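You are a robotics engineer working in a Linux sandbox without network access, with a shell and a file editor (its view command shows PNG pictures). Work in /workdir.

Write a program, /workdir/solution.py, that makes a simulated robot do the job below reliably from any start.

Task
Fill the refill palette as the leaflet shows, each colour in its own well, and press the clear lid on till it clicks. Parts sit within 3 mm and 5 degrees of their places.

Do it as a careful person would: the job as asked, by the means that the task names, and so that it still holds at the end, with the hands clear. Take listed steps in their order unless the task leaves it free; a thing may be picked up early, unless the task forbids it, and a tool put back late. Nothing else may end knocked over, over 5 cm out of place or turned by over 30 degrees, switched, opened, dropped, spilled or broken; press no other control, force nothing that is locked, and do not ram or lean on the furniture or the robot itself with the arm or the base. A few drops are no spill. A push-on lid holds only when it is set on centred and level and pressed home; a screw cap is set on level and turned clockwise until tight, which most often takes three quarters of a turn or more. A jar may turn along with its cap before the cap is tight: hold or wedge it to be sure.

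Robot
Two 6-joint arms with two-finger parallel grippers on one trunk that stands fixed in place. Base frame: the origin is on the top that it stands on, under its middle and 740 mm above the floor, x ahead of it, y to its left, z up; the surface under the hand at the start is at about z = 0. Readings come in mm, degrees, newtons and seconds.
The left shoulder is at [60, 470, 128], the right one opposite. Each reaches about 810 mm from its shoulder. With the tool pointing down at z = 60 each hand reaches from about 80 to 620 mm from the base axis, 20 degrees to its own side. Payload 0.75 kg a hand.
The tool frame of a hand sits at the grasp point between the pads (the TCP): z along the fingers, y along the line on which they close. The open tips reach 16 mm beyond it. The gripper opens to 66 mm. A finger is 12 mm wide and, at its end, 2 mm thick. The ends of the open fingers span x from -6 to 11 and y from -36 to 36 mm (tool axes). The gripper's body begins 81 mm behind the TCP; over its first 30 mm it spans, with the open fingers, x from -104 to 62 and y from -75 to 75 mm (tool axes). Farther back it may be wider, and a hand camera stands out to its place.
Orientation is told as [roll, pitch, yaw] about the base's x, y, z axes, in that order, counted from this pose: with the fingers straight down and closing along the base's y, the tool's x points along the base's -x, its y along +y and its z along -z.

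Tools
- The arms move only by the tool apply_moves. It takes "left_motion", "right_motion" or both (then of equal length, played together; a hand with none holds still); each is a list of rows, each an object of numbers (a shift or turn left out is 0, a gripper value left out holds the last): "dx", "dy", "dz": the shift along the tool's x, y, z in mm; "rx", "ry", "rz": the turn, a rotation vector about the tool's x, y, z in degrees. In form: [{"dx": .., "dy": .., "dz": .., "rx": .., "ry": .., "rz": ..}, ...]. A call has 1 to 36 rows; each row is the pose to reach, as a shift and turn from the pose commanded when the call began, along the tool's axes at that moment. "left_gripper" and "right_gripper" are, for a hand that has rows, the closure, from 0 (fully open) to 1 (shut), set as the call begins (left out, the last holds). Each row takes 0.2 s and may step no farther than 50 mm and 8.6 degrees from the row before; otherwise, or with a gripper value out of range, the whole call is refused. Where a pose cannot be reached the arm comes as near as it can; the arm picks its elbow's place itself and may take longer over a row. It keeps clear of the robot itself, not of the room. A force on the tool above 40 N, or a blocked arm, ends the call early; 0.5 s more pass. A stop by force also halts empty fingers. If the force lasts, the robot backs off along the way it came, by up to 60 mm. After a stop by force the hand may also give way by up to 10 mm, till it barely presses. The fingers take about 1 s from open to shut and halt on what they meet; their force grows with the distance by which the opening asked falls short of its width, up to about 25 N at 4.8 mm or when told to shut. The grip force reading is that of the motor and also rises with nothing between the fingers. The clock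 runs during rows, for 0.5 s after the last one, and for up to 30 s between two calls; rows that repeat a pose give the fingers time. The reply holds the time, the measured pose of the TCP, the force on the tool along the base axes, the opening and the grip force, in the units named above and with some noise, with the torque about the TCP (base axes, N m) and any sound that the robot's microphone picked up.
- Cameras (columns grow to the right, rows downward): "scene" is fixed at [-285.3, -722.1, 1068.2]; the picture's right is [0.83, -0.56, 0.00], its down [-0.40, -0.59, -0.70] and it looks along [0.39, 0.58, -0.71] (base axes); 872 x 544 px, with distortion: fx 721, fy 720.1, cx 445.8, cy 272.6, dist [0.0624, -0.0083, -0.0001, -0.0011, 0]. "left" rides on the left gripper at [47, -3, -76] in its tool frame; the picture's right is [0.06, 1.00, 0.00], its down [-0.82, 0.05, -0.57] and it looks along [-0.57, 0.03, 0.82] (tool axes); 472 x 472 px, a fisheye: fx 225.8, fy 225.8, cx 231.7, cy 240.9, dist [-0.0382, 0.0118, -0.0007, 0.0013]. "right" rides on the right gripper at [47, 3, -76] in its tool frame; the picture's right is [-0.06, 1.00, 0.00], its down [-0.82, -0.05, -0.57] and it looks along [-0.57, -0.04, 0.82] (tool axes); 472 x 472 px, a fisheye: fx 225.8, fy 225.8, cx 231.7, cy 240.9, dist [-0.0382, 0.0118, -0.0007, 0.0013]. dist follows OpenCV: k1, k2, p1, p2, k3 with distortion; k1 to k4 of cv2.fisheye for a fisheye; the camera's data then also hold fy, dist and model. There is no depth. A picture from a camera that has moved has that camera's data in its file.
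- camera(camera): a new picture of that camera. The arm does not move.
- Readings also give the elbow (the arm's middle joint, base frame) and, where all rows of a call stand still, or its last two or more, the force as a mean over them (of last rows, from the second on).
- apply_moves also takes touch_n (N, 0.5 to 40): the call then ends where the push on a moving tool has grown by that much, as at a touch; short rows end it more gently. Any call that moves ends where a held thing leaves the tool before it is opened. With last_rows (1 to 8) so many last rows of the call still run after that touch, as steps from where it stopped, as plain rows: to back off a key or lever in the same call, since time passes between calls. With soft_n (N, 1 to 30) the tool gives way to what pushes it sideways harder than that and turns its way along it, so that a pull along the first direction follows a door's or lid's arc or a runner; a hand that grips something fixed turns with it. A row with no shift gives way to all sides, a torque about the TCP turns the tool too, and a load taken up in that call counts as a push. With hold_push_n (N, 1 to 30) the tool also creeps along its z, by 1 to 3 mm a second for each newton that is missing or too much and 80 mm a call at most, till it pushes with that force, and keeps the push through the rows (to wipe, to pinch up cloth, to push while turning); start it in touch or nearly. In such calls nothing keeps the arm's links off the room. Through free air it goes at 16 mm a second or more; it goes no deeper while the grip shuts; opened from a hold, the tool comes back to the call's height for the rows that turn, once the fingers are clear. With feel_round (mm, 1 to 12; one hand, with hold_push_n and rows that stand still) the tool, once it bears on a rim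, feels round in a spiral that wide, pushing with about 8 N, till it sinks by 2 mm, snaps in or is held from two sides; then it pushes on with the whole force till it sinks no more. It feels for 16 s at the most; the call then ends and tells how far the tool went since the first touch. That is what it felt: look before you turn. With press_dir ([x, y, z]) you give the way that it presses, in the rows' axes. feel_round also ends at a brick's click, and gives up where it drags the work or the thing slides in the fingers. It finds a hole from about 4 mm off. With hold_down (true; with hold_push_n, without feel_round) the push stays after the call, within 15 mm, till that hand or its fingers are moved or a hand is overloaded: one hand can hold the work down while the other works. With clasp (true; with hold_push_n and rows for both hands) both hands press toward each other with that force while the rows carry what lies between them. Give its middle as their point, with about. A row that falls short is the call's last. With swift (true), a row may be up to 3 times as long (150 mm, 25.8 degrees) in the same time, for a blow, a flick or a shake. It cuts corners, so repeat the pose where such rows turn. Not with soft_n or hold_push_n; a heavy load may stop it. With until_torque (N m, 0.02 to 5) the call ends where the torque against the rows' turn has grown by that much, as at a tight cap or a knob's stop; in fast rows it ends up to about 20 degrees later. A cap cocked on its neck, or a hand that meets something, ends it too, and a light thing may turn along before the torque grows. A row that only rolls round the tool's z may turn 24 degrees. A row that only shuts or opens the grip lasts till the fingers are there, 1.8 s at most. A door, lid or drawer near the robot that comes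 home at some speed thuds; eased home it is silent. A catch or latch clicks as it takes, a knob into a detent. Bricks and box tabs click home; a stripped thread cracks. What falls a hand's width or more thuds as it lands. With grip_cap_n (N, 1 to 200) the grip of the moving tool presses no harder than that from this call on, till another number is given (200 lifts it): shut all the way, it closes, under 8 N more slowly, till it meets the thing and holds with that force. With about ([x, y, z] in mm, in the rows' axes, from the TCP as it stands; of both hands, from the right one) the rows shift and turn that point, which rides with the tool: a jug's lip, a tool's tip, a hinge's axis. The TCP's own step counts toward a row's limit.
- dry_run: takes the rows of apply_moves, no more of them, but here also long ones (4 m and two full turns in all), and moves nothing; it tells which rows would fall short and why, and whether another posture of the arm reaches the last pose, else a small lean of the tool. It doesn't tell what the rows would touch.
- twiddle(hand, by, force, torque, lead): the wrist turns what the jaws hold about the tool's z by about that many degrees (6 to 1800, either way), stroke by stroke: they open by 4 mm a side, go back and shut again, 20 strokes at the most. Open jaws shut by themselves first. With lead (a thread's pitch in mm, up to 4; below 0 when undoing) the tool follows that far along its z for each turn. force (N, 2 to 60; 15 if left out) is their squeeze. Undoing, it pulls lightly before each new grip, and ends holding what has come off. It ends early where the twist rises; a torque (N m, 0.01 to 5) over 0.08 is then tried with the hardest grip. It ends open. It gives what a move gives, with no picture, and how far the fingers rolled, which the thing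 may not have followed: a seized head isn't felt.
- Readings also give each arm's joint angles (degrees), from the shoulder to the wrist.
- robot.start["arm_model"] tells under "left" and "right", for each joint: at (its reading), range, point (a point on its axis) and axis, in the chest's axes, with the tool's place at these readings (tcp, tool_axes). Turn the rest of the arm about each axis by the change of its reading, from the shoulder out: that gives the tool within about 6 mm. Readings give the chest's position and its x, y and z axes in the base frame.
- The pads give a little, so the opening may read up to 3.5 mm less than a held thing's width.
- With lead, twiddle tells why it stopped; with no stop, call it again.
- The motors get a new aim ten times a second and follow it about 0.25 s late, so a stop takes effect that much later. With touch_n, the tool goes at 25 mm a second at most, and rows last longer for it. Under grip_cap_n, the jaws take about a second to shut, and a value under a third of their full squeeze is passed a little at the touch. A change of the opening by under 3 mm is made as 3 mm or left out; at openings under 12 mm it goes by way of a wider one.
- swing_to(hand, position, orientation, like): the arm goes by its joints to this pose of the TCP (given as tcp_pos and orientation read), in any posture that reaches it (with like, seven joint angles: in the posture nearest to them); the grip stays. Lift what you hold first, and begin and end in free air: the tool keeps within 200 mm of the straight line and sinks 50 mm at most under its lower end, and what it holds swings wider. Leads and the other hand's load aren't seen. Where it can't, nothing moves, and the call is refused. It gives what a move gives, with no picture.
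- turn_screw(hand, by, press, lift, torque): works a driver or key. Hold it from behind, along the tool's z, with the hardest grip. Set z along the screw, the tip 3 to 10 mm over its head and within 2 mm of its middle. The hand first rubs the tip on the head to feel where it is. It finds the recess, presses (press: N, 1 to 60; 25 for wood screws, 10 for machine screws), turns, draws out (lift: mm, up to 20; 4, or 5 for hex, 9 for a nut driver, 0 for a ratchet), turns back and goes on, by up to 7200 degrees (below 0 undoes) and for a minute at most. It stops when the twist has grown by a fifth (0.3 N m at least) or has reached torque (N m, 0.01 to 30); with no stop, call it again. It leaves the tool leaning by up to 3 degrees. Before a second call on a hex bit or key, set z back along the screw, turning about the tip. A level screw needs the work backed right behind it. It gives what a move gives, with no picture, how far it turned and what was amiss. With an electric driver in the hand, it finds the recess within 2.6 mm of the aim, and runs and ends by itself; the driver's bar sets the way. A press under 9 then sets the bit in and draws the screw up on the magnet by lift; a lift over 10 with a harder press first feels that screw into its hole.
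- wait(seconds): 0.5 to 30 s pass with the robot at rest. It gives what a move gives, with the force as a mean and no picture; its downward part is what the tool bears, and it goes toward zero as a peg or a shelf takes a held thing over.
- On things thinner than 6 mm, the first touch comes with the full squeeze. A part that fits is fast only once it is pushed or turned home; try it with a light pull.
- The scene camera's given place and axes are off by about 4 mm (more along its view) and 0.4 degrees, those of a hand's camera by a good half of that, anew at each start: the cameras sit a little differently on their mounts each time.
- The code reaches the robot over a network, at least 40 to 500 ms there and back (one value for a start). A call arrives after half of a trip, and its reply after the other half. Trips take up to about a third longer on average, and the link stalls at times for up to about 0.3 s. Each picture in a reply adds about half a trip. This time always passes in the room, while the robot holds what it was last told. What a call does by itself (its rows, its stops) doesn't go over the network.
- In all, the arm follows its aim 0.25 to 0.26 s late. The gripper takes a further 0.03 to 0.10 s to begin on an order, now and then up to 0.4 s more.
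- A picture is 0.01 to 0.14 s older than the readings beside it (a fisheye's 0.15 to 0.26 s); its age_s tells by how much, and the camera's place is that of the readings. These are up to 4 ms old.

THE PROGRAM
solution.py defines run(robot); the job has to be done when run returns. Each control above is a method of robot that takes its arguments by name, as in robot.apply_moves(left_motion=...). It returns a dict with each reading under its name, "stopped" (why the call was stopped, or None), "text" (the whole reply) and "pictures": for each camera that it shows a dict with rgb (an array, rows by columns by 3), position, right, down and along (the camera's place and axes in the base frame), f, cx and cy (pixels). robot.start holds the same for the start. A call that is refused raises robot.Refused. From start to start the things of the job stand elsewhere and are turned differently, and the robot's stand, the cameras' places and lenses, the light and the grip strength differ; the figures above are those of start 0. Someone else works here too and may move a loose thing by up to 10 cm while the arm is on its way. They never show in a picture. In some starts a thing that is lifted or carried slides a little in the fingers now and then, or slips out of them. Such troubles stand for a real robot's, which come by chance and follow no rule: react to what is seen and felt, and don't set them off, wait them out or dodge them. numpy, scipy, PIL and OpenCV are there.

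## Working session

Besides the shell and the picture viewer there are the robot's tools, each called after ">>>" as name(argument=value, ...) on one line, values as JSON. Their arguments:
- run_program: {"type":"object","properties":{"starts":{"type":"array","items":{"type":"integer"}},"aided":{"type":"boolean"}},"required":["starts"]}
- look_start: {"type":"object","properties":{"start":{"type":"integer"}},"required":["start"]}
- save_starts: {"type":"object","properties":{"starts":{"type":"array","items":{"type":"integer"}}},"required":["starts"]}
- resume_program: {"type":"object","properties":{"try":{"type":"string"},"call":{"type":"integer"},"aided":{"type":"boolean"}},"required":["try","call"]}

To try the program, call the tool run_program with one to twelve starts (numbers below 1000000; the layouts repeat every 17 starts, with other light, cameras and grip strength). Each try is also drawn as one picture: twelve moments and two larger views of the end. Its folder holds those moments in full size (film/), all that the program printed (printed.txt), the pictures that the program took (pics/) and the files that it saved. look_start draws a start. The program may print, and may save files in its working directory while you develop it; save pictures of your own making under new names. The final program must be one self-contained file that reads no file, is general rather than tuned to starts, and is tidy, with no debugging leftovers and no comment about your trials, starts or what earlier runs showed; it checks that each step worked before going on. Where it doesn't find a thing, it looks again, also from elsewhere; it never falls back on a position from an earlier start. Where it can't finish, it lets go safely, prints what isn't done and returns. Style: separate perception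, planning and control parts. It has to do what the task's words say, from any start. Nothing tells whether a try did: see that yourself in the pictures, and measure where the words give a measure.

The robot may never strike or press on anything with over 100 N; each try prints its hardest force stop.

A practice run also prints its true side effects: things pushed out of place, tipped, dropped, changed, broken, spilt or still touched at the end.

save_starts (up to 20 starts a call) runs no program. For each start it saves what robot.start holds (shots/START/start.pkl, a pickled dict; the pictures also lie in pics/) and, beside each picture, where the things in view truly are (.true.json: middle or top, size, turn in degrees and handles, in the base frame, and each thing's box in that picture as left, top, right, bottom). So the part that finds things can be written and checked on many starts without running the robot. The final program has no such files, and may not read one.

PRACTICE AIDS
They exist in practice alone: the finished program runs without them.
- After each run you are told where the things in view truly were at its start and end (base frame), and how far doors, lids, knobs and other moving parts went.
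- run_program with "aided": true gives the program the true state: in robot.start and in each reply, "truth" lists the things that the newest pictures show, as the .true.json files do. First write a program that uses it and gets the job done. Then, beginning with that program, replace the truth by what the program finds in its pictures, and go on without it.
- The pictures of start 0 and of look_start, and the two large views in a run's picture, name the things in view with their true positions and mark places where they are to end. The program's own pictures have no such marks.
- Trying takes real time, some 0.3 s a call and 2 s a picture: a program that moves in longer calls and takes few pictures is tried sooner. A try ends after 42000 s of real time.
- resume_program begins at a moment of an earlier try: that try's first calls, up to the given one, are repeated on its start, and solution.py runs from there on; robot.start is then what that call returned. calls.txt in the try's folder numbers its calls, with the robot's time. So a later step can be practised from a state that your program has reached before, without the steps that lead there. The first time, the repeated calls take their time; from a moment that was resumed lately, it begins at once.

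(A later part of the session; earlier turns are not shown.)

```bash
cd /workdir; python3 -c "
import json,pickle
for i in range(17):
    T={}
    for c in ('scene','left','right'):
        for t in json.load(open(f'shots/{i}/pics/000_{c}.true.json'))['things']: T[t['name']]=t
    d=pickle.load(open(f'shots/{i}/start.pkl','rb'))
    print('==',i,d['left_tcp_pos'],d['right_tcp_pos'], d['pictures']['scene']['position'],d['pictures']['scene']['f'])
    print('; '.join('%s %d,%d y%s'%(n.replace(' eyeshadow refill','').replace(' refill','').replace('palette leaflet','leaf').replace('clear palette ','').replace('double-ended ','').replace('mini lip ','').replace(' blusher',''),*t['centre'][:2],t.get('yaw')) for n,t in sorted(T.items()) if 'centre' in t and n.split()[0] not in ('blue','green','black','brown','purple','gold','orange')))
    for t in T.values():
        if 'yaw' not in t: print('  ',t)
"
python3 -c "
import cv2, numpy as np
im=cv2.imread('shots/4/pics/000_scene.png')[0:160,270:560]
im2=cv2.imread('shots/10/pics/000_scene.png')[20:240,275:565]
cv2.imwrite('tmp/a.png',cv2.resize(np.vstack([im,im2]),None,fx=4,fy=4,interpolation=cv2.INTER_CUBIC))
"
```

```text
== 0 [291.3, 299.9, 319.8] [352.4, -25.2, 208.3] [-285.3 -722.1 1068.2] 721.0
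lid 314,-208 y-89.0; cream 134,176 y171.0; brush 93,-104 y38.0; lid tray 284,-208 y-89.0; gloss 214,-268 y-84.0; leaf 515,60 y-90.0; pink 342,245 y-86.0; refill palette 299,-2 y-6.0; teal 117,225 y18.0
== 1 [340.9, 412.5, 282.6] [289.1, 2.5, 211.3] [ -90.5   39.8 1039.9] 721.0
lid 310,-210 y-90.0; cream 66,191 y16.0; brush 121,-162 y6.0; lid tray 280,-210 y-90.0; gloss 208,-226 y-3.0; leaf 520,62 y-88.0; pink 344,245 y-90.0; refill palette 252,33 y-76.0; refill tray 290,289 y-94.0; teal 83,315 y-10.0
== 2 [371.9, 435.2, 275.7] [289.1, 7.5, 211.4] [-208.5   80.5 1391.4] 721.0
lid 310,-210 y-90.0; cream 141,303 y-16.0; brush 102,-70 y-16.0; lid tray 280,-210 y-90.0; gloss 215,-149 y-82.0; leaf 514,115 y-89.0; pink 342,245 y-86.0; refill palette 256,63 y-152.0; refill tray 285,285 y-90.0; teal 71,199 y121.0
== 3 [308.5, 282.5, 322.8] [395.2, -469.6, 203.1] [ -31.8  -80.6 1116.3] 596.1
lid 315,-236 y-88.0; cream 134,180 y66.0; brush 89,-180 y-115.0; lit mirror 475,-542 y-90.0; gloss 138,-270 y167.0; pink 342,245 y-86.0; refill palette 301,34 y78.0; teal 98,256 y-58.0
   {'name': 'purple pyjama top', 'centre': [528.0, -353.0, 44.0], 'corners': [[443.0, -252.0, 2.0], [465.0, -428.0, 61.0], [618.0, -424.0, 3.0], [593.0, -205.0, 7.0]], 'top_z': 144.0, 'own_corners': [[622.0, -345.0, 4.0], [518.0, -371.0, 2.0], [609.0, -224.0, 12.0], [597.0, -412.0, 1.0]], 'lies_open': 0.12, 'neck': [418.0, -321.0, 4.0], 'box': [250, 151, 378, 326]}
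== 4 [291.2, 300.3, 326.6] [395.8, -469.9, 203.5] [-107.9  -44.7 1095.2] 624.3
lid 316,-210 y-89.0; cream 62,234 y43.0; brush 92,-181 y-97.0; lit mirror 475,-542 y-90.0; gloss 215,-270 y-84.0; pink 342,245 y-86.0; refill palette 246,44 y-72.0; teal 144,201 y-66.0
   {'name': 'purple pyjama top', 'centre': [528.0, -353.0, 44.0], 'corners': [[443.0, -252.0, 2.0], [465.0, -428.0, 61.0], [618.0, -424.0, 3.0], [593.0, -205.0, 7.0]], 'top_z': 144.0, 'own_corners': [[622.0, -345.0, 4.0], [518.0, -371.0, 2.0], [609.0, -224.0, 12.0], [597.0, -412.0, 1.0]], 'lies_open': 0.12, 'neck': [418.0, -321.0, 4.0], 'box': [244, 154, 374, 325]}
== 5 [322.7, 425.7, 293.2] [288.6, 10.4, 210.7] [ -10.2  159.5 1071.5] 638.6
lid 310,-210 y-90.0; cream 83,243 y66.0; brush 97,-115 y-58.0; lid tray 280,-210 y-90.0; gloss 121,-207 y62.0; leaf 517,69 y-89.0; pink 342,245 y-86.0; refill palette 303,16 y10.0; teal 98,176 y-96.0
== 6 [311.6, 448.9, 329.3] [395.4, -470.6, 203.4] [ -34.6  -17.2 1138.5] 575.2
lid 310,-218 y-87.0; cream 69,333 y-91.0; brush 117,-79 y30.0; lit mirror 475,-542 y-90.0; gloss 190,-265 y97.0; pink 342,245 y-86.0; refill palette 294,65 y-93.0; teal 145,240 y171.0
   {'name': 'purple pyjama top', 'centre': [528.0, -353.0, 44.0], 'corners': [[443.0, -252.0, 2.0], [465.0, -428.0, 61.0], [618.0, -424.0, 3.0], [593.0, -205.0, 7.0]], 'top_z': 144.0, 'own_corners': [[622.0, -345.0, 4.0], [518.0, -371.0, 2.0], [609.0, -224.0, 12.0], [597.0, -412.0, 1.0]], 'lies_open': 0.12, 'neck': [418.0, -321.0, 4.0], 'box': [243, 144, 371, 317]}
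== 7 [353.1, 414.6, 327.2] [288.7, -10.5, 210.8] [-245.1   16.  1326.6] 721.0
lid 310,-210 y-90.0; cream 111,329 y-127.0; brush 208,-168 y-90.0; lid tray 280,-210 y-90.0; gloss 82,-193 y-166.0; leaf 512,76 y-89.0; pink 347,248 y-85.0; refill palette 252,48 y-109.0; refill tray 289,286 y-89.0; teal 138,224 y41.0
== 8 [343.2, 297.9, 260.1] [288.7, -5.0, 210.8] [   4.7  125.2 1058.4] 675.8
lid 315,-220 y-88.0; cream 99,304 y121.0; brush 102,-183 y116.0; gloss 182,-66 y-83.0; leaf 515,60 y-90.0; pink 342,245 y-86.0; refill palette 287,23 y-87.0; refill tray 285,285 y-90.0; teal 87,203 y135.0
== 9 [306.5, 284.4, 323.8] [287.4, -19.5, 211.2] [-216.5 -114.3 1354.3] 721.0
lid 310,-210 y-90.0; cream 106,183 y-63.0; brush 102,-152 y143.0; lid tray 280,-210 y-90.0; gloss 208,-268 y-85.0; leaf 515,60 y-90.0; pink 348,240 y-89.0; refill palette 322,46 y-94.0; refill tray 294,283 y-93.0; teal 133,270 y167.0
== 10 [368.0, 463.7, 258.0] [395.4, -469.3, 203.4] [-142.9  153.6 1131.1] 721.0
lid 320,-203 y-89.0; cream 80,254 y-121.0; brush 65,-97 y-55.0; lit mirror 475,-542 y-90.0; gloss 218,-262 y-84.0; pink 342,245 y-86.0; refill palette 246,46 y-33.0; teal 86,205 y96.0
   {'name': 'purple pyjama top', 'centre': [528.0, -353.0, 44.0], 'corners': [[443.0, -252.0, 2.0], [465.0, -428.0, 61.0], [618.0, -424.0, 3.0], [593.0, -205.0, 7.0]], 'top_z': 144.0, 'own_corners': [[622.0, -345.0, 4.0], [518.0, -371.0, 2.0], [609.0, -224.0, 12.0], [597.0, -412.0, 1.0]], 'lies_open': 0.12, 'neck': [418.0, -321.0, 4.0], 'box': [251, 154, 380, 323]}
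== 11 [351.5, 413.6, 298.2] [395.3, -470.7, 203.1] [ -76.2 -148.1 1113.5] 579.4
lid 310,-210 y-90.0; cream 63,256 y-71.0; brush 105,-86 y79.0; lit mirror 475,-542 y-90.0; gloss 110,-204 y104.0; pink 342,245 y-86.0; refill palette 279,51 y78.0; teal 107,145 y14.0
   {'name': 'purple pyjama top', 'centre': [528.0, -353.0, 44.0], 'corners': [[443.0, -252.0, 2.0], [465.0, -428.0, 61.0], [618.0, -424.0, 3.0], [593.0, -205.0, 7.0]], 'top_z': 144.0, 'own_corners': [[622.0, -345.0, 4.0], [518.0, -371.0, 2.0], [609.0, -224.0, 12.0], [597.0, -412.0, 1.0]], 'lies_open': 0.12, 'neck': [418.0, -321.0, 4.0], 'box': [247, 152, 373, 325]}
== 12 [315.7, 429.0, 307.5] [288.7, 2.7, 212.0] [-185.3  138.5 1388.4] 721.0
lid 310,-210 y-90.0; cream 123,187 y125.0; brush 116,-128 y176.0; lid tray 280,-210 y-90.0; gloss 108,-193 y-107.0; leaf 514,66 y-90.0; pink 346,239 y-88.0; refill palette 260,46 y83.0; teal 62,213 y130.0
== 13 [319.3, 356.5, 340.5] [289.2, 5.8, 211.0] [-80.7 -69.3 972.9] 543.9
lid 310,-160 y-90.0; cream 231,260 y105.0; brush 221,-141 y94.0; lid tray 280,-160 y-90.0; gloss 122,-107 y-93.0; leaf 517,121 y-90.0; pink 342,295 y-86.0; refill palette 242,88 y174.0; refill tray 285,335 y-90.0; teal 122,305 y-87.0
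== 14 [314.7, 275.9, 291.7] [289.2, 6.3, 210.1] [-140.1 -263.9 1306. ] 721.0
lid 318,-209 y-88.0; cream 84,281 y-135.0; brush 214,-226 y-104.0; gloss 67,-115 y-94.0; leaf 515,60 y-90.0; pink 342,245 y-86.0; refill palette 292,27 y-92.0; refill tray 285,285 y-90.0; teal 131,229 y124.0
== 15 [418.2, 409.8, 239.0] [395.5, -469.1, 203.2] [ -46.3   97.2 1144.7] 610.1
lid 314,-216 y-90.0; cream 80,260 y146.0; brush 66,-214 y44.0; lit mirror 475,-542 y-90.0; gloss 212,-275 y-85.0; pink 342,245 y-86.0; refill palette 248,39 y-78.0; teal 63,164 y-152.0
   {'name': 'purple pyjama top', 'centre': [528.0, -353.0, 44.0], 'corners': [[443.0, -252.0, 2.0], [465.0, -428.0, 61.0], [618.0, -424.0, 3.0], [593.0, -205.0, 7.0]], 'top_z': 144.0, 'own_corners': [[622.0, -345.0, 4.0], [518.0, -371.0, 2.0], [609.0, -224.0, 12.0], [597.0, -412.0, 1.0]], 'lies_open': 0.12, 'neck': [418.0, -321.0, 4.0], 'box': [258, 149, 390, 329]}
== 16 [311.6, 279.6, 299.6] [288.7, -15.5, 210.2] [-117.3  -66.1  975.6] 583.9
lid 310,-210 y-90.0; cream 66,234 y-24.0; brush 208,-168 y-90.0; lid tray 280,-210 y-90.0; gloss 94,-76 y-96.0; leaf 511,46 y-90.0; pink 342,245 y-86.0; refill palette 278,50 y-96.0; refill tray 285,285 y-90.0; teal 141,176 y-32.0
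```

View /workdir/tmp/a.png

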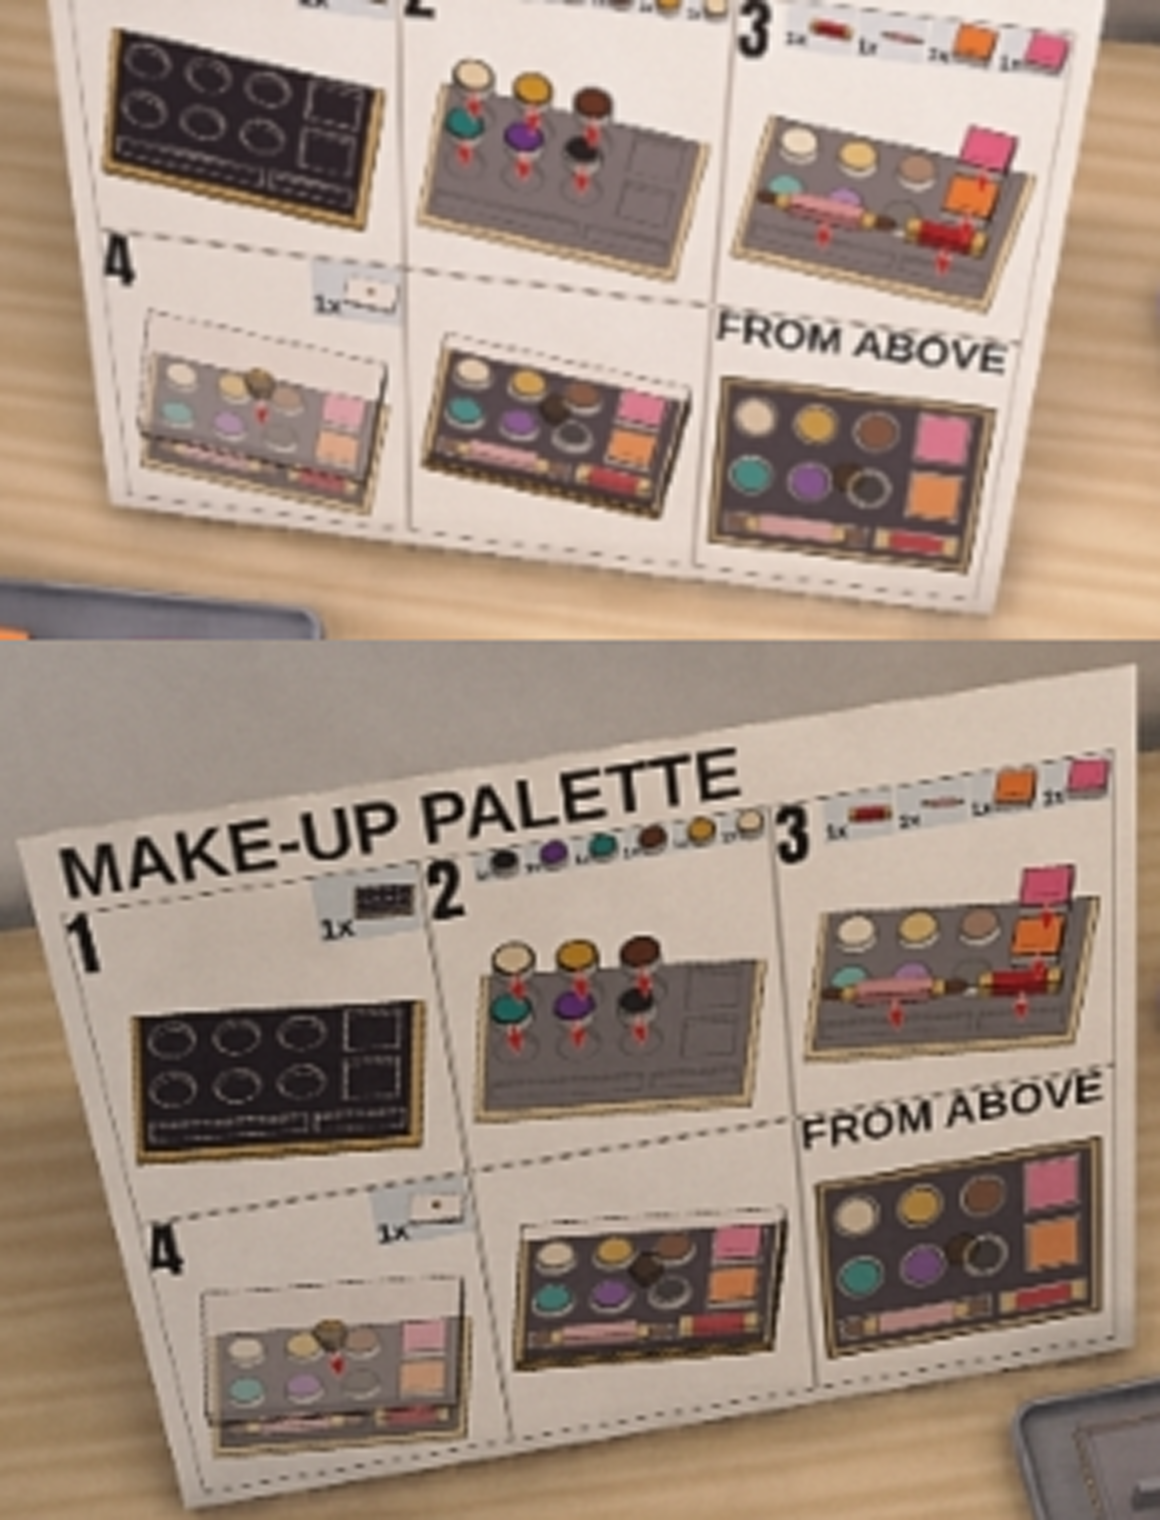

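```bash
cd /workdir; ls -R runs | head -30; python3 -c "
import cv2, numpy as np
im=cv2.imread('runs/002_start1/pics/000_scene.png')
cv2.imwrite('tmp/a.png',cv2.resize(im,None,fx=2,fy=2,interpolation=cv2.INTER_CUBIC))
im=cv2.imread('shots/1/pics/000_right.png');im2=cv2.imread('shots/1/pics/000_left.png')
cv2.imwrite('tmp/b.png',cv2.resize(np.hstack([im,im2]),None,fx=2,fy=2,interpolation=cv2.INTER_CUBIC))
"
```

```text
runs:
002_start1

runs/002_start1:
pics

runs/002_start1/pics:
000_left.json
000_left.png
000_right.json
000_right.png
000_scene.json
000_scene.png
```

View /workdir/tmp/a.png

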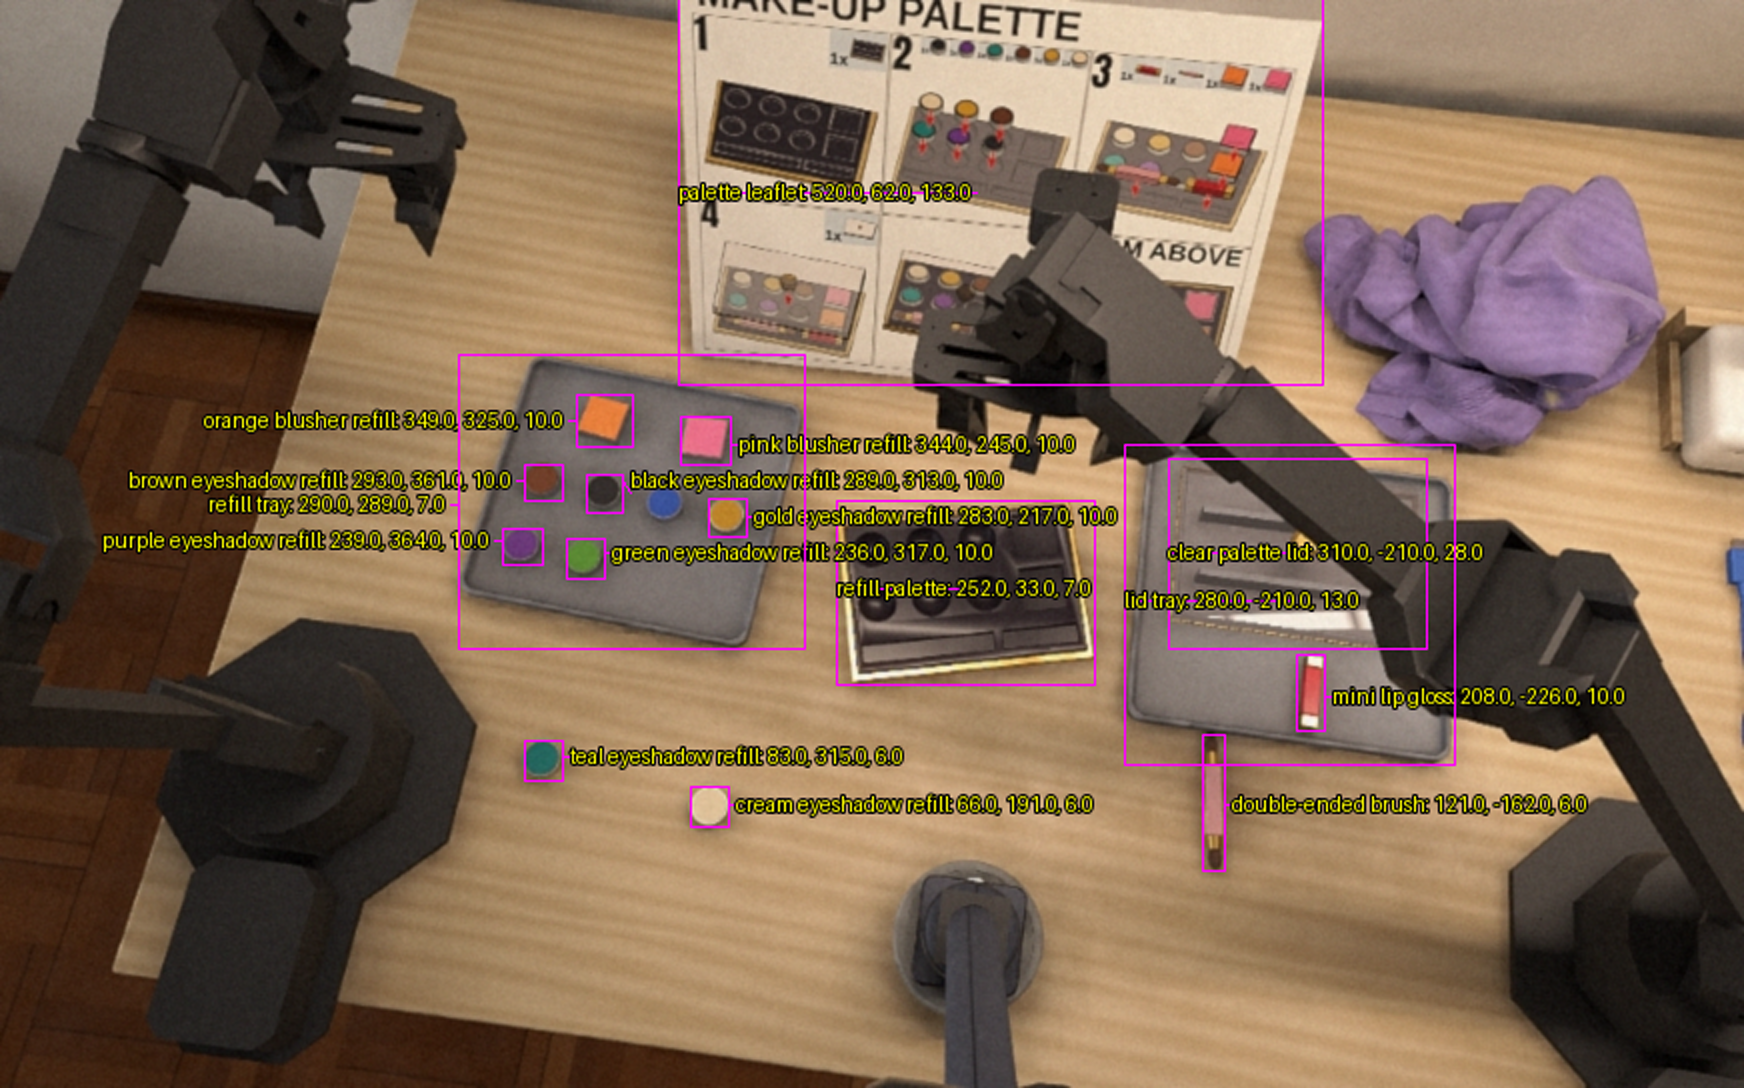

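View /workdir/tmp/b.png

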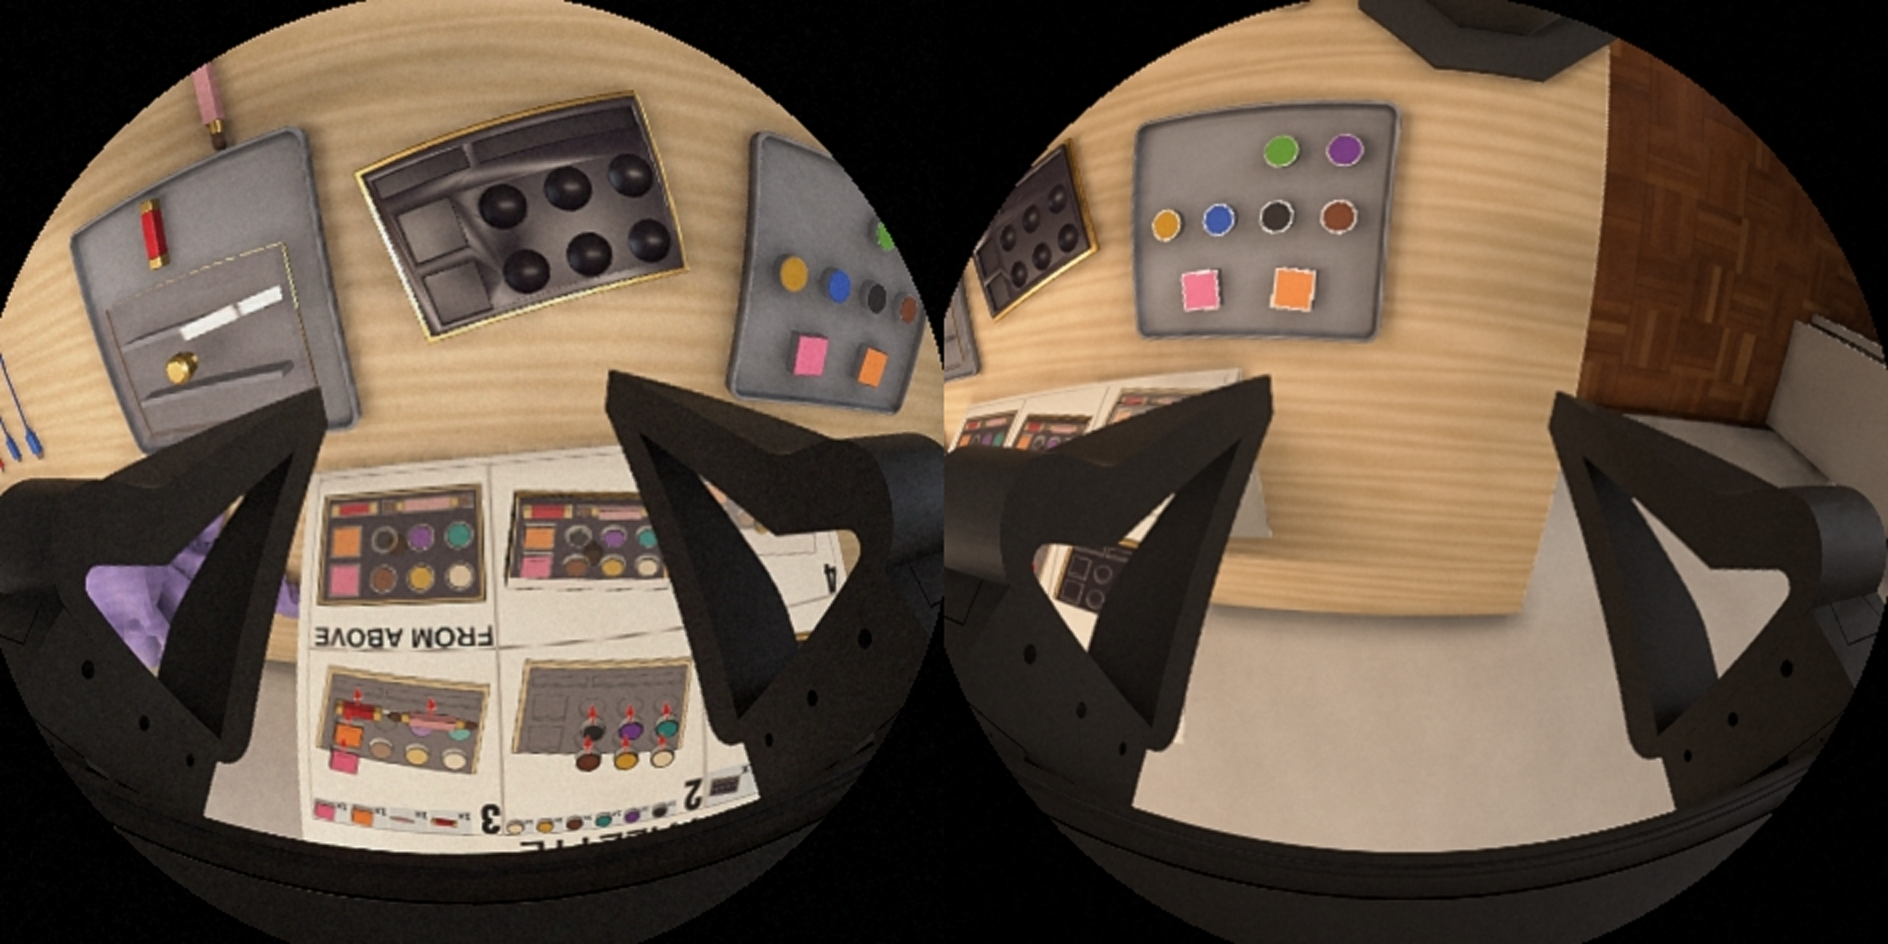

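```bash
mkdir -p /workdir/dev; cd /workdir/dev; cat > base0.py <<'EOF'
import numpy as np, pickle, time
from scipy.spatial.transform import Rotation as Rot
R0=np.diag([-1.,1,-1])
LOG=[]
def rpy(o): return Rot.from_euler('xyz',o,degrees=True).as_matrix()@R0
class Bot:
    def __init__(s,robot):
        s.r=robot; s.last=robot.start; s.rec('start',{},robot.start)
    def rec(s,name,kw,rep):
        LOG.append((name,kw,dict(rep)))
    def call(s,name,**kw):
        rep=getattr(s.r,name)(**kw); s.rec(name,kw,rep)
        if 'left_tcp_pos' in rep: s.last=rep
        return rep
    def pose(s,h): return np.array(s.last[h+'_tcp_pos'],float), rpy(s.last[h+'_orientation'])
    def rows(s,h,p,R,step=30,rstep=8,hold=0):
        p0,Ra=s.pose(h)
        d=Ra.T@(np.array(p,float)-p0); rv=Rot.from_matrix(Ra.T@R).as_rotvec(degrees=True)
        n=int(max(1,np.ceil(np.linalg.norm(d)/step),np.ceil(np.linalg.norm(rv)/rstep)))
        rows=[dict(zip(('dx','dy','dz','rx','ry','rz'),map(float,np.r_[d,rv]*(i+1)/n))) for i in range(n)]
        return rows+[rows[-1]]*hold
    def go(s,h,p,o,it=1,**kw):
        R=rpy(o)
        for i in range(it):
            rep=s.call('apply_moves',**{h+'_motion':s.rows(h,p,R)},**kw)
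            print(h,'go',np.round(p,1),o,'->',rep[h+'_tcp_pos'],rep[h+'_orientation'],rep[h+'_force'],rep['stopped'],rep['time_s'],list(rep.get('pictures',{})))
        return rep
    def save(s):
        pickle.dump(LOG,open('log.pkl','wb'))
def truth(rep,name):
    for t in rep['truth']:
        if name in t['name']: return t
EOF
cat base0.py > ../solution.py; cat >> ../solution.py <<'EOF'
def run(robot):
    b=Bot(robot)
    try:
        print(type(robot.start['truth']), [m for m in dir(robot) if not m.startswith('_')])
        pal=np.array(truth(robot.start,'refill palette')['centre'])
        r=b.go('right',[pal[0]+20,pal[1],120],[0,0,0],it=2)
        print(r['text'])
        r=b.call('camera',camera='right'); print(r['text'])
        b.go('right',[pal[0]+20,pal[1],60],[0,0,0],it=2); b.call('camera',camera='right')
        b.go('right',[pal[0]+40,pal[1],90],[0,25,0],it=1); b.call('camera',camera='right')
        b.go('right',[pal[0],pal[1],50],[0,25,0],it=1); b.call('camera',camera='right')
        b.go('right',[pal[0],pal[1],60],[0,0,60],it=1); b.call('camera',camera='right')
        b.go('right',[pal[0]-60,pal[1],50],[0,0,0],it=1); b.call('camera',camera='right')
        b.go('right',[pal[0]-100,pal[1],35],[0,0,0],it=1); b.call('camera',camera='right')
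        b.go('right',[310,-210,130],[0,0,0],it=1); b.call('camera',camera='right')
        b.go('right',[290,-210,75],[0,0,0],it=1); b.call('camera',camera='right')
        b.go('right',[200,-210,60],[0,0,0],it=1); b.call('camera',camera='right')
        b.go('right',[250,-300,200],[0,0,0],it=1)
        b.go('left',[290,290,120],[0,0,0],it=1); b.call('camera',camera='left')
        b.go('left',[280,260,45],[0,0,0],it=1); b.call('camera',camera='left')
        b.go('left',[pal[0],pal[1],100],[0,0,-45],it=1); b.call('camera',camera='left')
        b.go('left',[pal[0],pal[1],40],[0,0,-45],it=1); b.call('camera',camera='left')
        b.go('left',[250,350,200],[0,0,0],it=1); b.call('camera',camera='scene')
    finally:
        b.save()
EOF
```

```text
(no output)
```

>>> run_program(starts=[1], aided=true)

```text
start 1: the program ran to its end; ended at 29 s after 33 calls; force stops 0; side effects: none; picture: runs/003_start1/film.png
truly, at the start (base frame, mm): refill palette middle [252.0, 33.0, 7.0], turned -76.0 degrees; cream eyeshadow refill middle [66.0, 191.0, 6.0], turned 16.0 degrees; gold eyeshadow refill middle [283.0, 217.0, 10.0], turned -94.0 degrees; brown eyeshadow refill middle [293.0, 361.0, 10.0], turned -94.0 degrees; teal eyeshadow refill middle [83.0, 315.0, 6.0], turned -10.0 degrees; purple eyeshadow refill middle [239.0, 364.0, 10.0], turned -94.0 degrees; black eyeshadow refill middle [289.0, 313.0, 10.0], turned -94.0 degrees; pink blusher refill middle [344.0, 245.0, 10.0], turned -90.0 degrees; orange blusher refill middle [349.0, 325.0, 10.0], turned -99.0 degrees; double-ended brush middle [121.0, -162.0, 6.0], turned 6.0 degrees; mini lip gloss middle [208.0, -226.0, 10.0], turned -3.0 degrees; clear palette lid middle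 [310.0, -210.0, 28.0], turned -90.0 degrees; palette leaflet middle [520.0, 62.0, 133.0], turned -88.0 degrees; lid tray middle [280.0, -210.0, 13.0], turned -90.0 degrees; green eyeshadow refill middle [236.0, 317.0, 10.0], turned -94.0 degrees; refill tray middle [290.0, 289.0, 7.0], turned -94.0 degrees
truly, at the end (base frame, mm): refill palette middle [252.0, 33.0, 7.0], turned -76.0 degrees; cream eyeshadow refill middle [66.0, 191.0, 6.0], turned 16.0 degrees; gold eyeshadow refill middle [283.0, 217.0, 10.0], turned -94.0 degrees; brown eyeshadow refill middle [293.0, 361.0, 10.0], turned -94.0 degrees; teal eyeshadow refill middle [83.0, 315.0, 6.0], turned -10.0 degrees; purple eyeshadow refill middle [239.0, 364.0, 10.0], turned -94.0 degrees; black eyeshadow refill middle [289.0, 313.0, 10.0], turned -94.0 degrees; pink blusher refill middle [344.0, 245.0, 10.0], turned -90.0 degrees; orange blusher refill middle [349.0, 325.0, 10.0], turned -99.0 degrees; double-ended brush middle [121.0, -162.0, 6.0], turned 6.0 degrees; mini lip gloss middle [208.0, -226.0, 10.0], turned -3.0 degrees; clear palette lid middle [310.0, -210.0, 28.0], turned -90.0 degrees; green eyeshadow refill middle [236.0, 317.0, 10.0], turned -94.0 degrees; refill tray middle [290.0, 289.0, 7.0], turned -94.0 degrees; blue eyeshadow refill middle [286.0, 265.0, 10.0], turned -94.0 degrees; lid tray middle [280.0, -210.0, 13.0], turned -90.0 degrees
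, 119.2] [0.2, -0.1, -0.3] [0.4, 1.5, 1.6] None 2.2 []
time_s: 2.2
left_tcp_pos: [341.3, 412.4, 282.5]
left_orientation: [0.2, 0.6, 0.0]
left_force: [1.8, 0.7, 1.5]
left_wrist_torque: [0.06, 0.11, 0.0]
left_opening: 66.0
left_finger_force: 0.1
left_joint angles: [11.7, -12.4, 0.0, 93.2, -0.1, 99.9, 11.6]
left_elbow: [54.1, 470.9, 433.8]
right_tcp_pos: [272.7, 33.1, 119.2]
right_orientation: [0.2, -0.1, -0.3]
right_force: [0.4, 1.5, 1.6]
right_wrist_torque: [-0.07, 0.01, 0.0]
right_opening: 66.0
right_finger_force: 0.1
right_joint angles: [67.1, 42.2, 0.0, 46.1, 0.0, 91.5, 67.4]
right_elbow: [155.9, -244.1, 309.9]
right joints allow a turn about the tool's z of: [100.0, -240.0]
chest position: [-0.2, -0.0, 127.8]
chest axes: [[1.0, 0.0, 0.0], [0.0, 1.0, 0.0], [0.0, 0.0, 1.0]]
taken
right go [272.  33.  60.] [0, 0, 0] -> [270.5, 33.3, 64.5] [0.0, 0.1, 0.0] [0.2, 1.0, 2.7] None 3.3 []
right go [272.  33.  60.] [0, 0, 0] -> [270.5, 33.2, 59.2] [-0.1, 0.1, 0.1] [0.7, 0.7, 2.1] None 4.1 []
right go [292.  33.  90.] [0, 25, 0] -> [291.4, 30.3, 78.9] [-1.0, 22.8, -0.7] [-2.4, -4.1, 0.3] None 5.6 []
right go [252.  33.  50.] [0, 25, 0] -> [250.9, 34.8, 40.9] [-0.3, 25.4, 0.4] [6.2, 9.3, -0.5] None 6.7 []
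right go [252.  33.  60.] [0, 0, 60] -> [252.1, 29.9, 59.8] [-0.2, 0.5, 59.5] [3.6, 8.6, -0.1] None 9.1 []
right go [192.  33.  50.] [0, 0, 0] -> [191.1, 33.8, 48.6] [0.0, -0.4, 0.5] [2.1, 7.6, -0.5] None 11.4 []
right go [152.  33.  35.] [0, 0, 0] -> [152.7, 32.6, 36.4] [0.3, -0.3, 0.2] [1.0, 7.5, 0.0] None 12.5 []
right go [ 310 -210  130] [0, 0, 0] -> [308.3, -211.2, 132.0] [0.8, 0.8, -0.6] [2.6, 1.9, -1.2] None 15.3 []
right go [ 290 -210   75] [0, 0, 0] -> [290.8, -209.2, 84.0] [1.2, -0.8, 0.1] [0.4, -0.3, 1.4] None 16.4 []
right go [ 200 -210   60] [0, 0, 0] -> [200.4, -210.4, 56.2] [-0.9, 0.4, 0.4] [1.7, 3.3, -0.2] None 17.9 []
right go [ 250 -300  200] [0, 0, 0] -> [249.8, -304.5, 195.2] [-0.4, 0.5, -0.2] [0.6, 0.7, -2.3] None 19.7 []
left go [290 290 120] [0, 0, 0] -> [290.1, 289.8, 125.9] [0.0, -0.1, -0.1] [-0.1, 0.2, 1.7] None 21.7 []
left go [280 260  45] [0, 0, 0] -> [280.7, 262.8, 43.6] [0.1, -0.1, -0.1] [0.3, -0.5, 1.6] None 23.0 []
left go [252.  33. 100.] [0, 0, -45] -> [251.2, 34.3, 94.2] [0.5, 0.5, -44.7] [-1.6, 3.9, -1.6] None 25.2 []
left go [252.  33.  40.] [0, 0, -45] -> [252.8, 28.6, 45.9] [0.0, -0.1, -45.1] [0.2, -0.8, 2.3] None 26.3 []
left go [250 350 200] [0, 0, 0] -> [252.3, 350.3, 193.4] [-0.4, 0.0, -0.1] [1.4, -1.6, 1.2] None 29.4 []
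```

```bash
cd /workdir; ls runs/003_start1 runs/003_start1/pics; head -c 900 runs/003_start1/printed.txt; head -5 runs/003_start1/calls.txt; cat > dev/sheet.py <<'EOF'
import sys,cv2,numpy as np
def sheet(files,out,cols=3,scale=1.0,crop=None):
    ims=[]
    for f in files:
        im=cv2.imread(f) if isinstance(f,str) else f
        if crop: im=im[crop[1]:crop[3],crop[0]:crop[2]]
        im=cv2.resize(im,None,fx=scale,fy=scale,interpolation=cv2.INTER_CUBIC if scale>1 else cv2.INTER_AREA)
        if isinstance(f,str): cv2.putText(im,f.split('/')[-1][:-4],(5,15),0,0.5,(0,255,255),1)
        ims.append(im)
    H=max(i.shape[0] for i in ims);W=max(i.shape[1] for i in ims)
    ims=[cv2.copyMakeBorder(i,0,H-i.shape[0],0,W-i.shape[1],0) for i in ims]
    while len(ims)%cols: ims.append(ims[0]*0)
    cv2.imwrite(out,np.vstack([np.hstack(ims[j:j+cols]) for j in range(0,len(ims),cols)]))
if __name__=='__main__':
    sheet(sys.argv[4:],sys.argv[1],int(sys.argv[2]),float(sys.argv[3]))
EOF
python3 dev/sheet.py tmp/a.png 4 1 $(ls runs/003_start1/pics/*.png | grep -v scene | grep -v 000_)
```

```text
runs/003_start1:
calls.txt
film
film.png
log.pkl
pics
printed.txt
solution.py

runs/003_start1/pics:
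000_left.json
000_left.png
000_right.json
000_right.png
000_scene.json
000_scene.png
003_right.json
003_right.png
006_right.json
006_right.png
009_right.json
009_right.png
011_right.json
011_right.png
013_right.json
013_right.png
016_right.json
016_right.png
018_right.json
018_right.png
020_right.json
020_right.png
022_right.json
022_right.png
025_right.json
025_right.png
029_left.json
029_left.png
031_left.json
031_left.png
033_left.json
033_left.png
035_left.json
035_left.png
038_scene.json
038_scene.png
<class 'list'> ['Refused', 'start']
right go [272.  33. 120.] [0, 0, 0] -> [273.4, 33.7, 125.0] [0.4, -0.4, 0.2] [1.1, 1.8, 1.7] None 1.5 []
right go [272.  33. 120.] [0, 0, 0] -> [272.7, 33.1, 119.2] [0.2, -0.1, -0.3] [0.4, 1.5, 1.6] None 2.2 []
time_s: 2.2
left_tcp_pos: [341.3, 412.4, 282.5]
left_orientation: [0.2, 0.6, 0.0]
left_force: [1.8, 0.7, 1.5]
left_wrist_torque: [0.06, 0.11, 0.0]
left_opening: 66.0
left_finger_force: 0.1
left_joint angles: [11.7, -12.4, 0.0, 93.2, -0.1, 99.9, 11.6]
left_elbow: [54.1, 470.9, 433.8]
right_tcp_pos: [272.7, 33.1, 119.2]
right_orientation: [0.2, -0.1, -0.3]
right_force: [0.4, 1.5, 1.6]
right_wrist_torque: [-0.07, 0.01, 0.0]
right_opening: 66.0
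right_finger_force: 0.1
right_joint angles: [67.1, 42.2, 0.0, 46.1, 0.0, 91.5, 67.4]
right_elbow: [155.9, -244.1, 309.9]
right joints allow a turn about the tool's z of: [100.0, -240.0]
chest position: [-0.2,1 1.5 s apply_moves
2 2.2 s apply_moves
3 2.3 s camera
4 3.3 s apply_moves
5 4.1 s apply_moves
```

View /workdir/tmp/a.png

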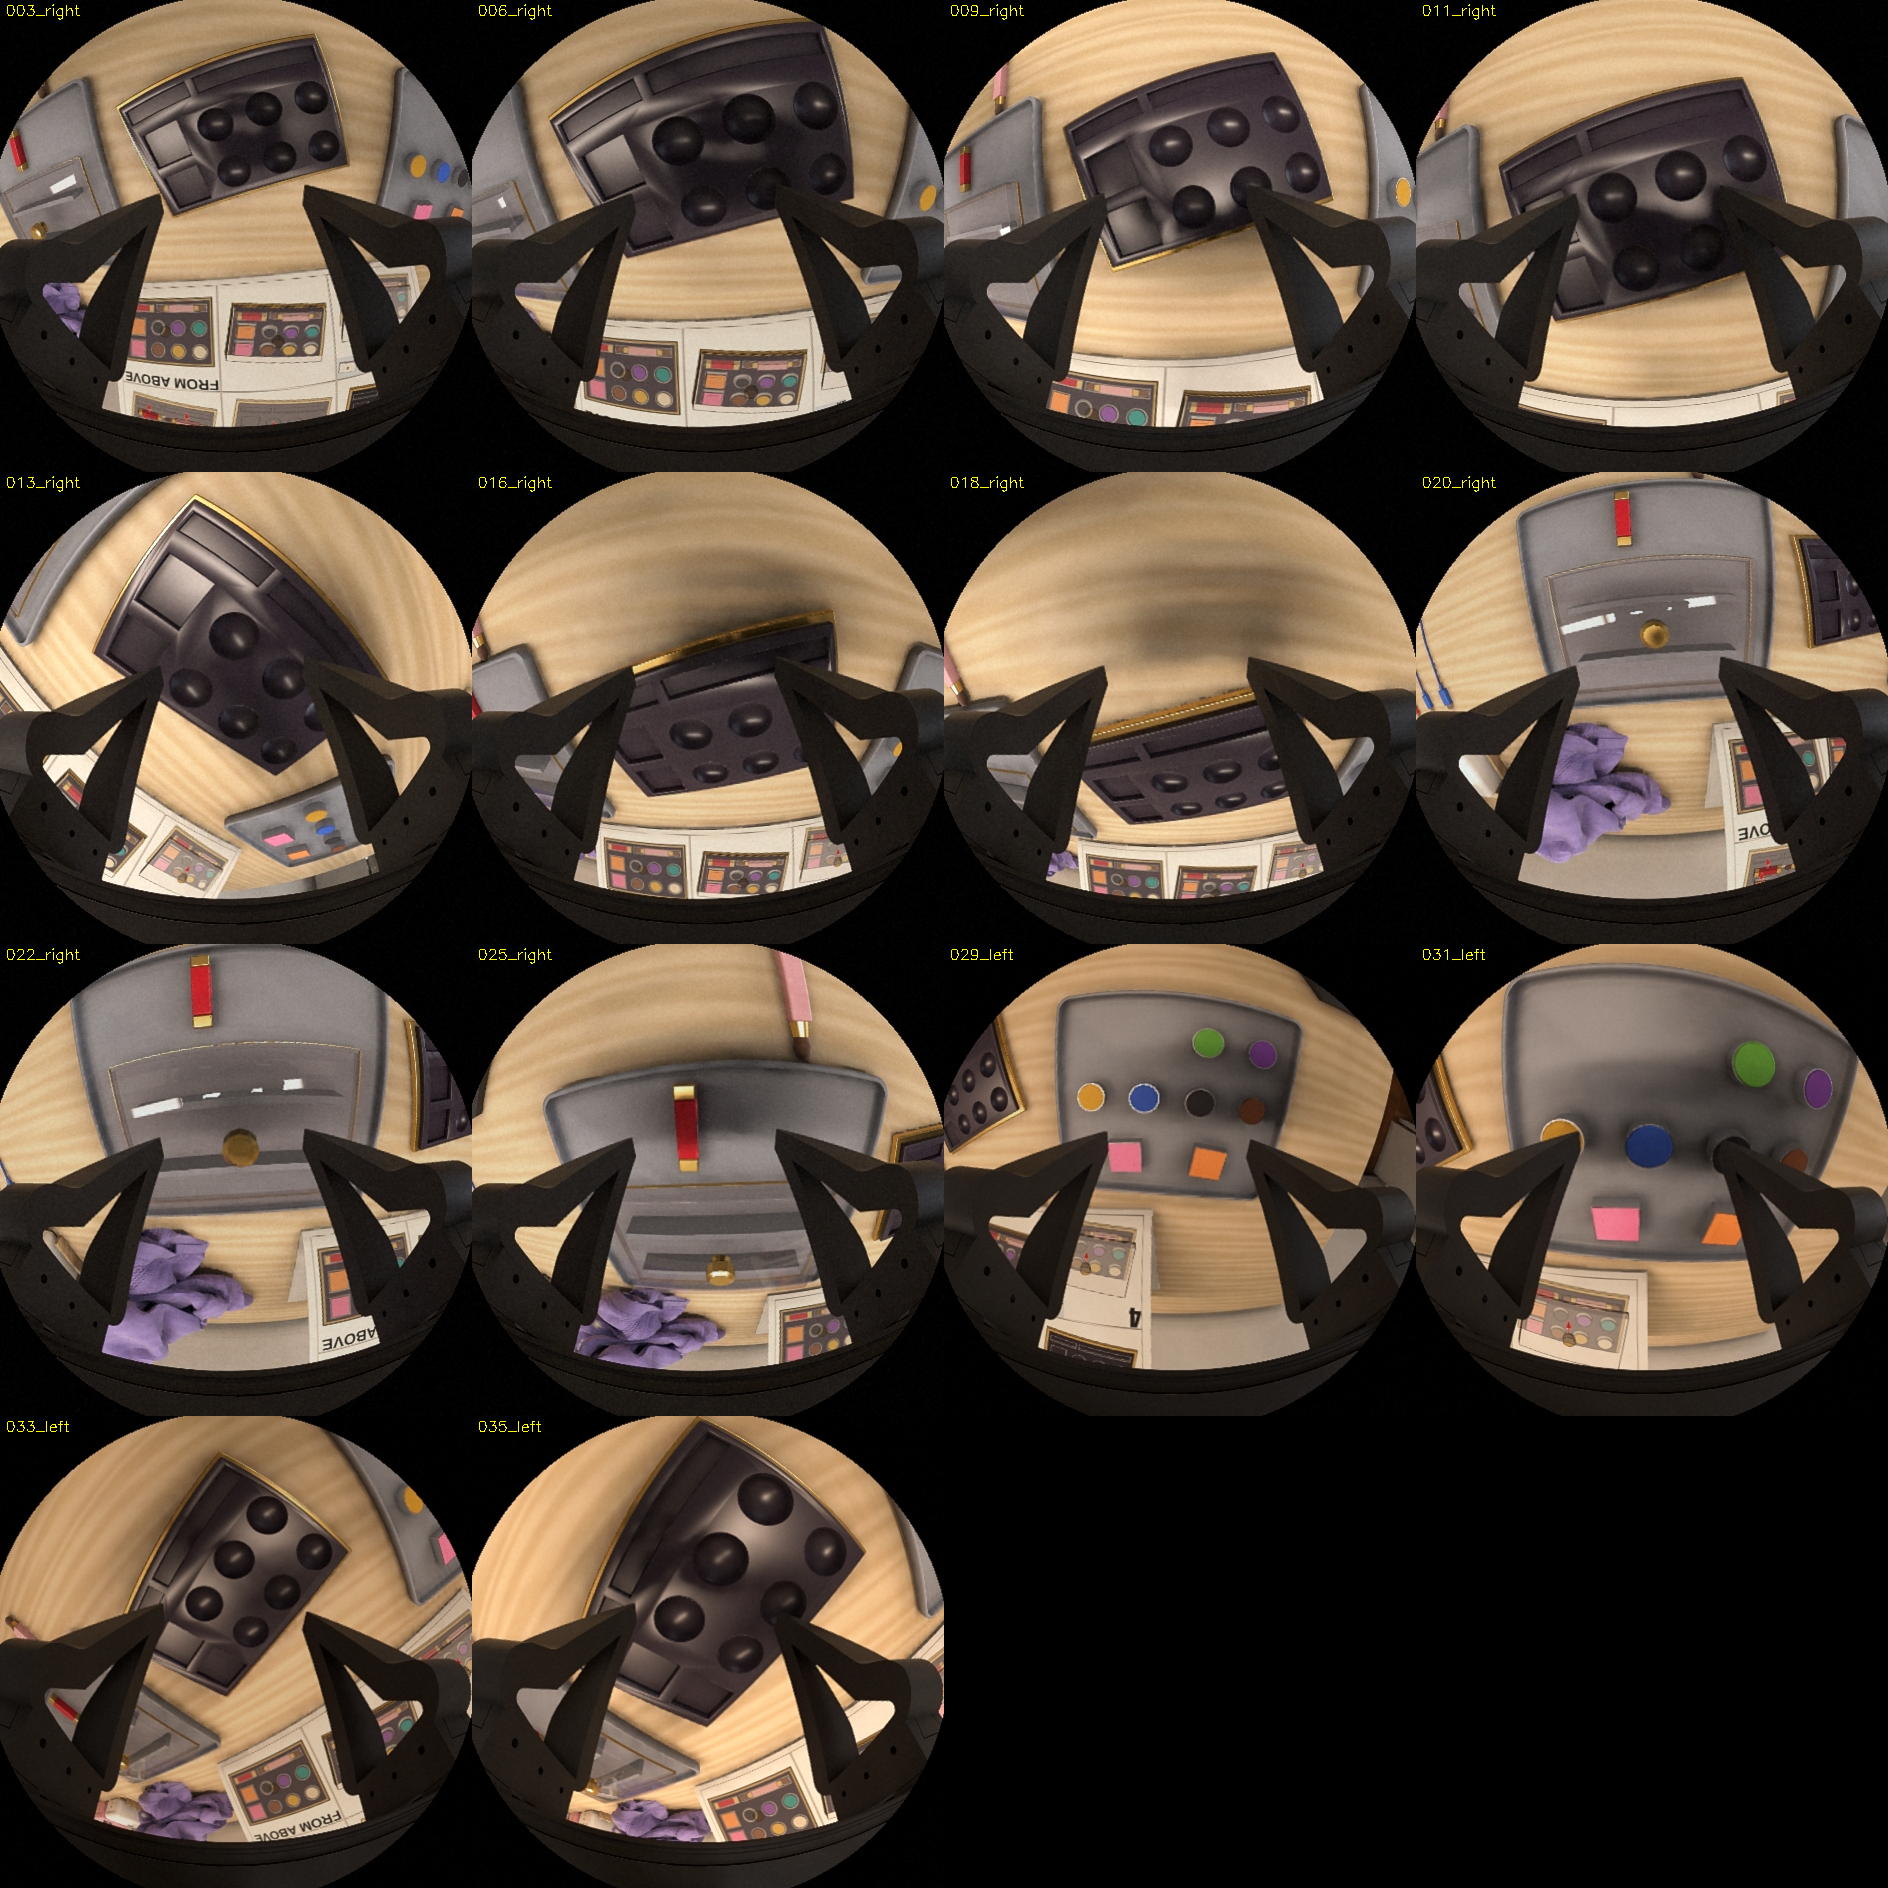

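```bash
cd /workdir; python3 -c "
import cv2,numpy as np,sys
sys.path.insert(0,'dev')
from sheet import sheet
def g(f,c):
    im=cv2.imread('runs/003_start1/pics/'+f+'.png')[c[1]:c[3],c[0]:c[2]]
    return (255*(im/255.)**0.55).astype(np.uint8)
sheet([g('006_right',(60,10,400,270)),g('013_right',(70,10,410,310)),g('018_right',(90,180,400,380)),g('035_left',(80,0,420,320))],'tmp/a.png',2,2.8)
sheet([g('022_right',(80,60,400,300)),g('025_right',(80,120,400,360)),g('031_left',(100,80,420,320)),g('020_right',(80,0,400,240))],'tmp/b.png',2,2.8)
"
```

```text
(no output)
```

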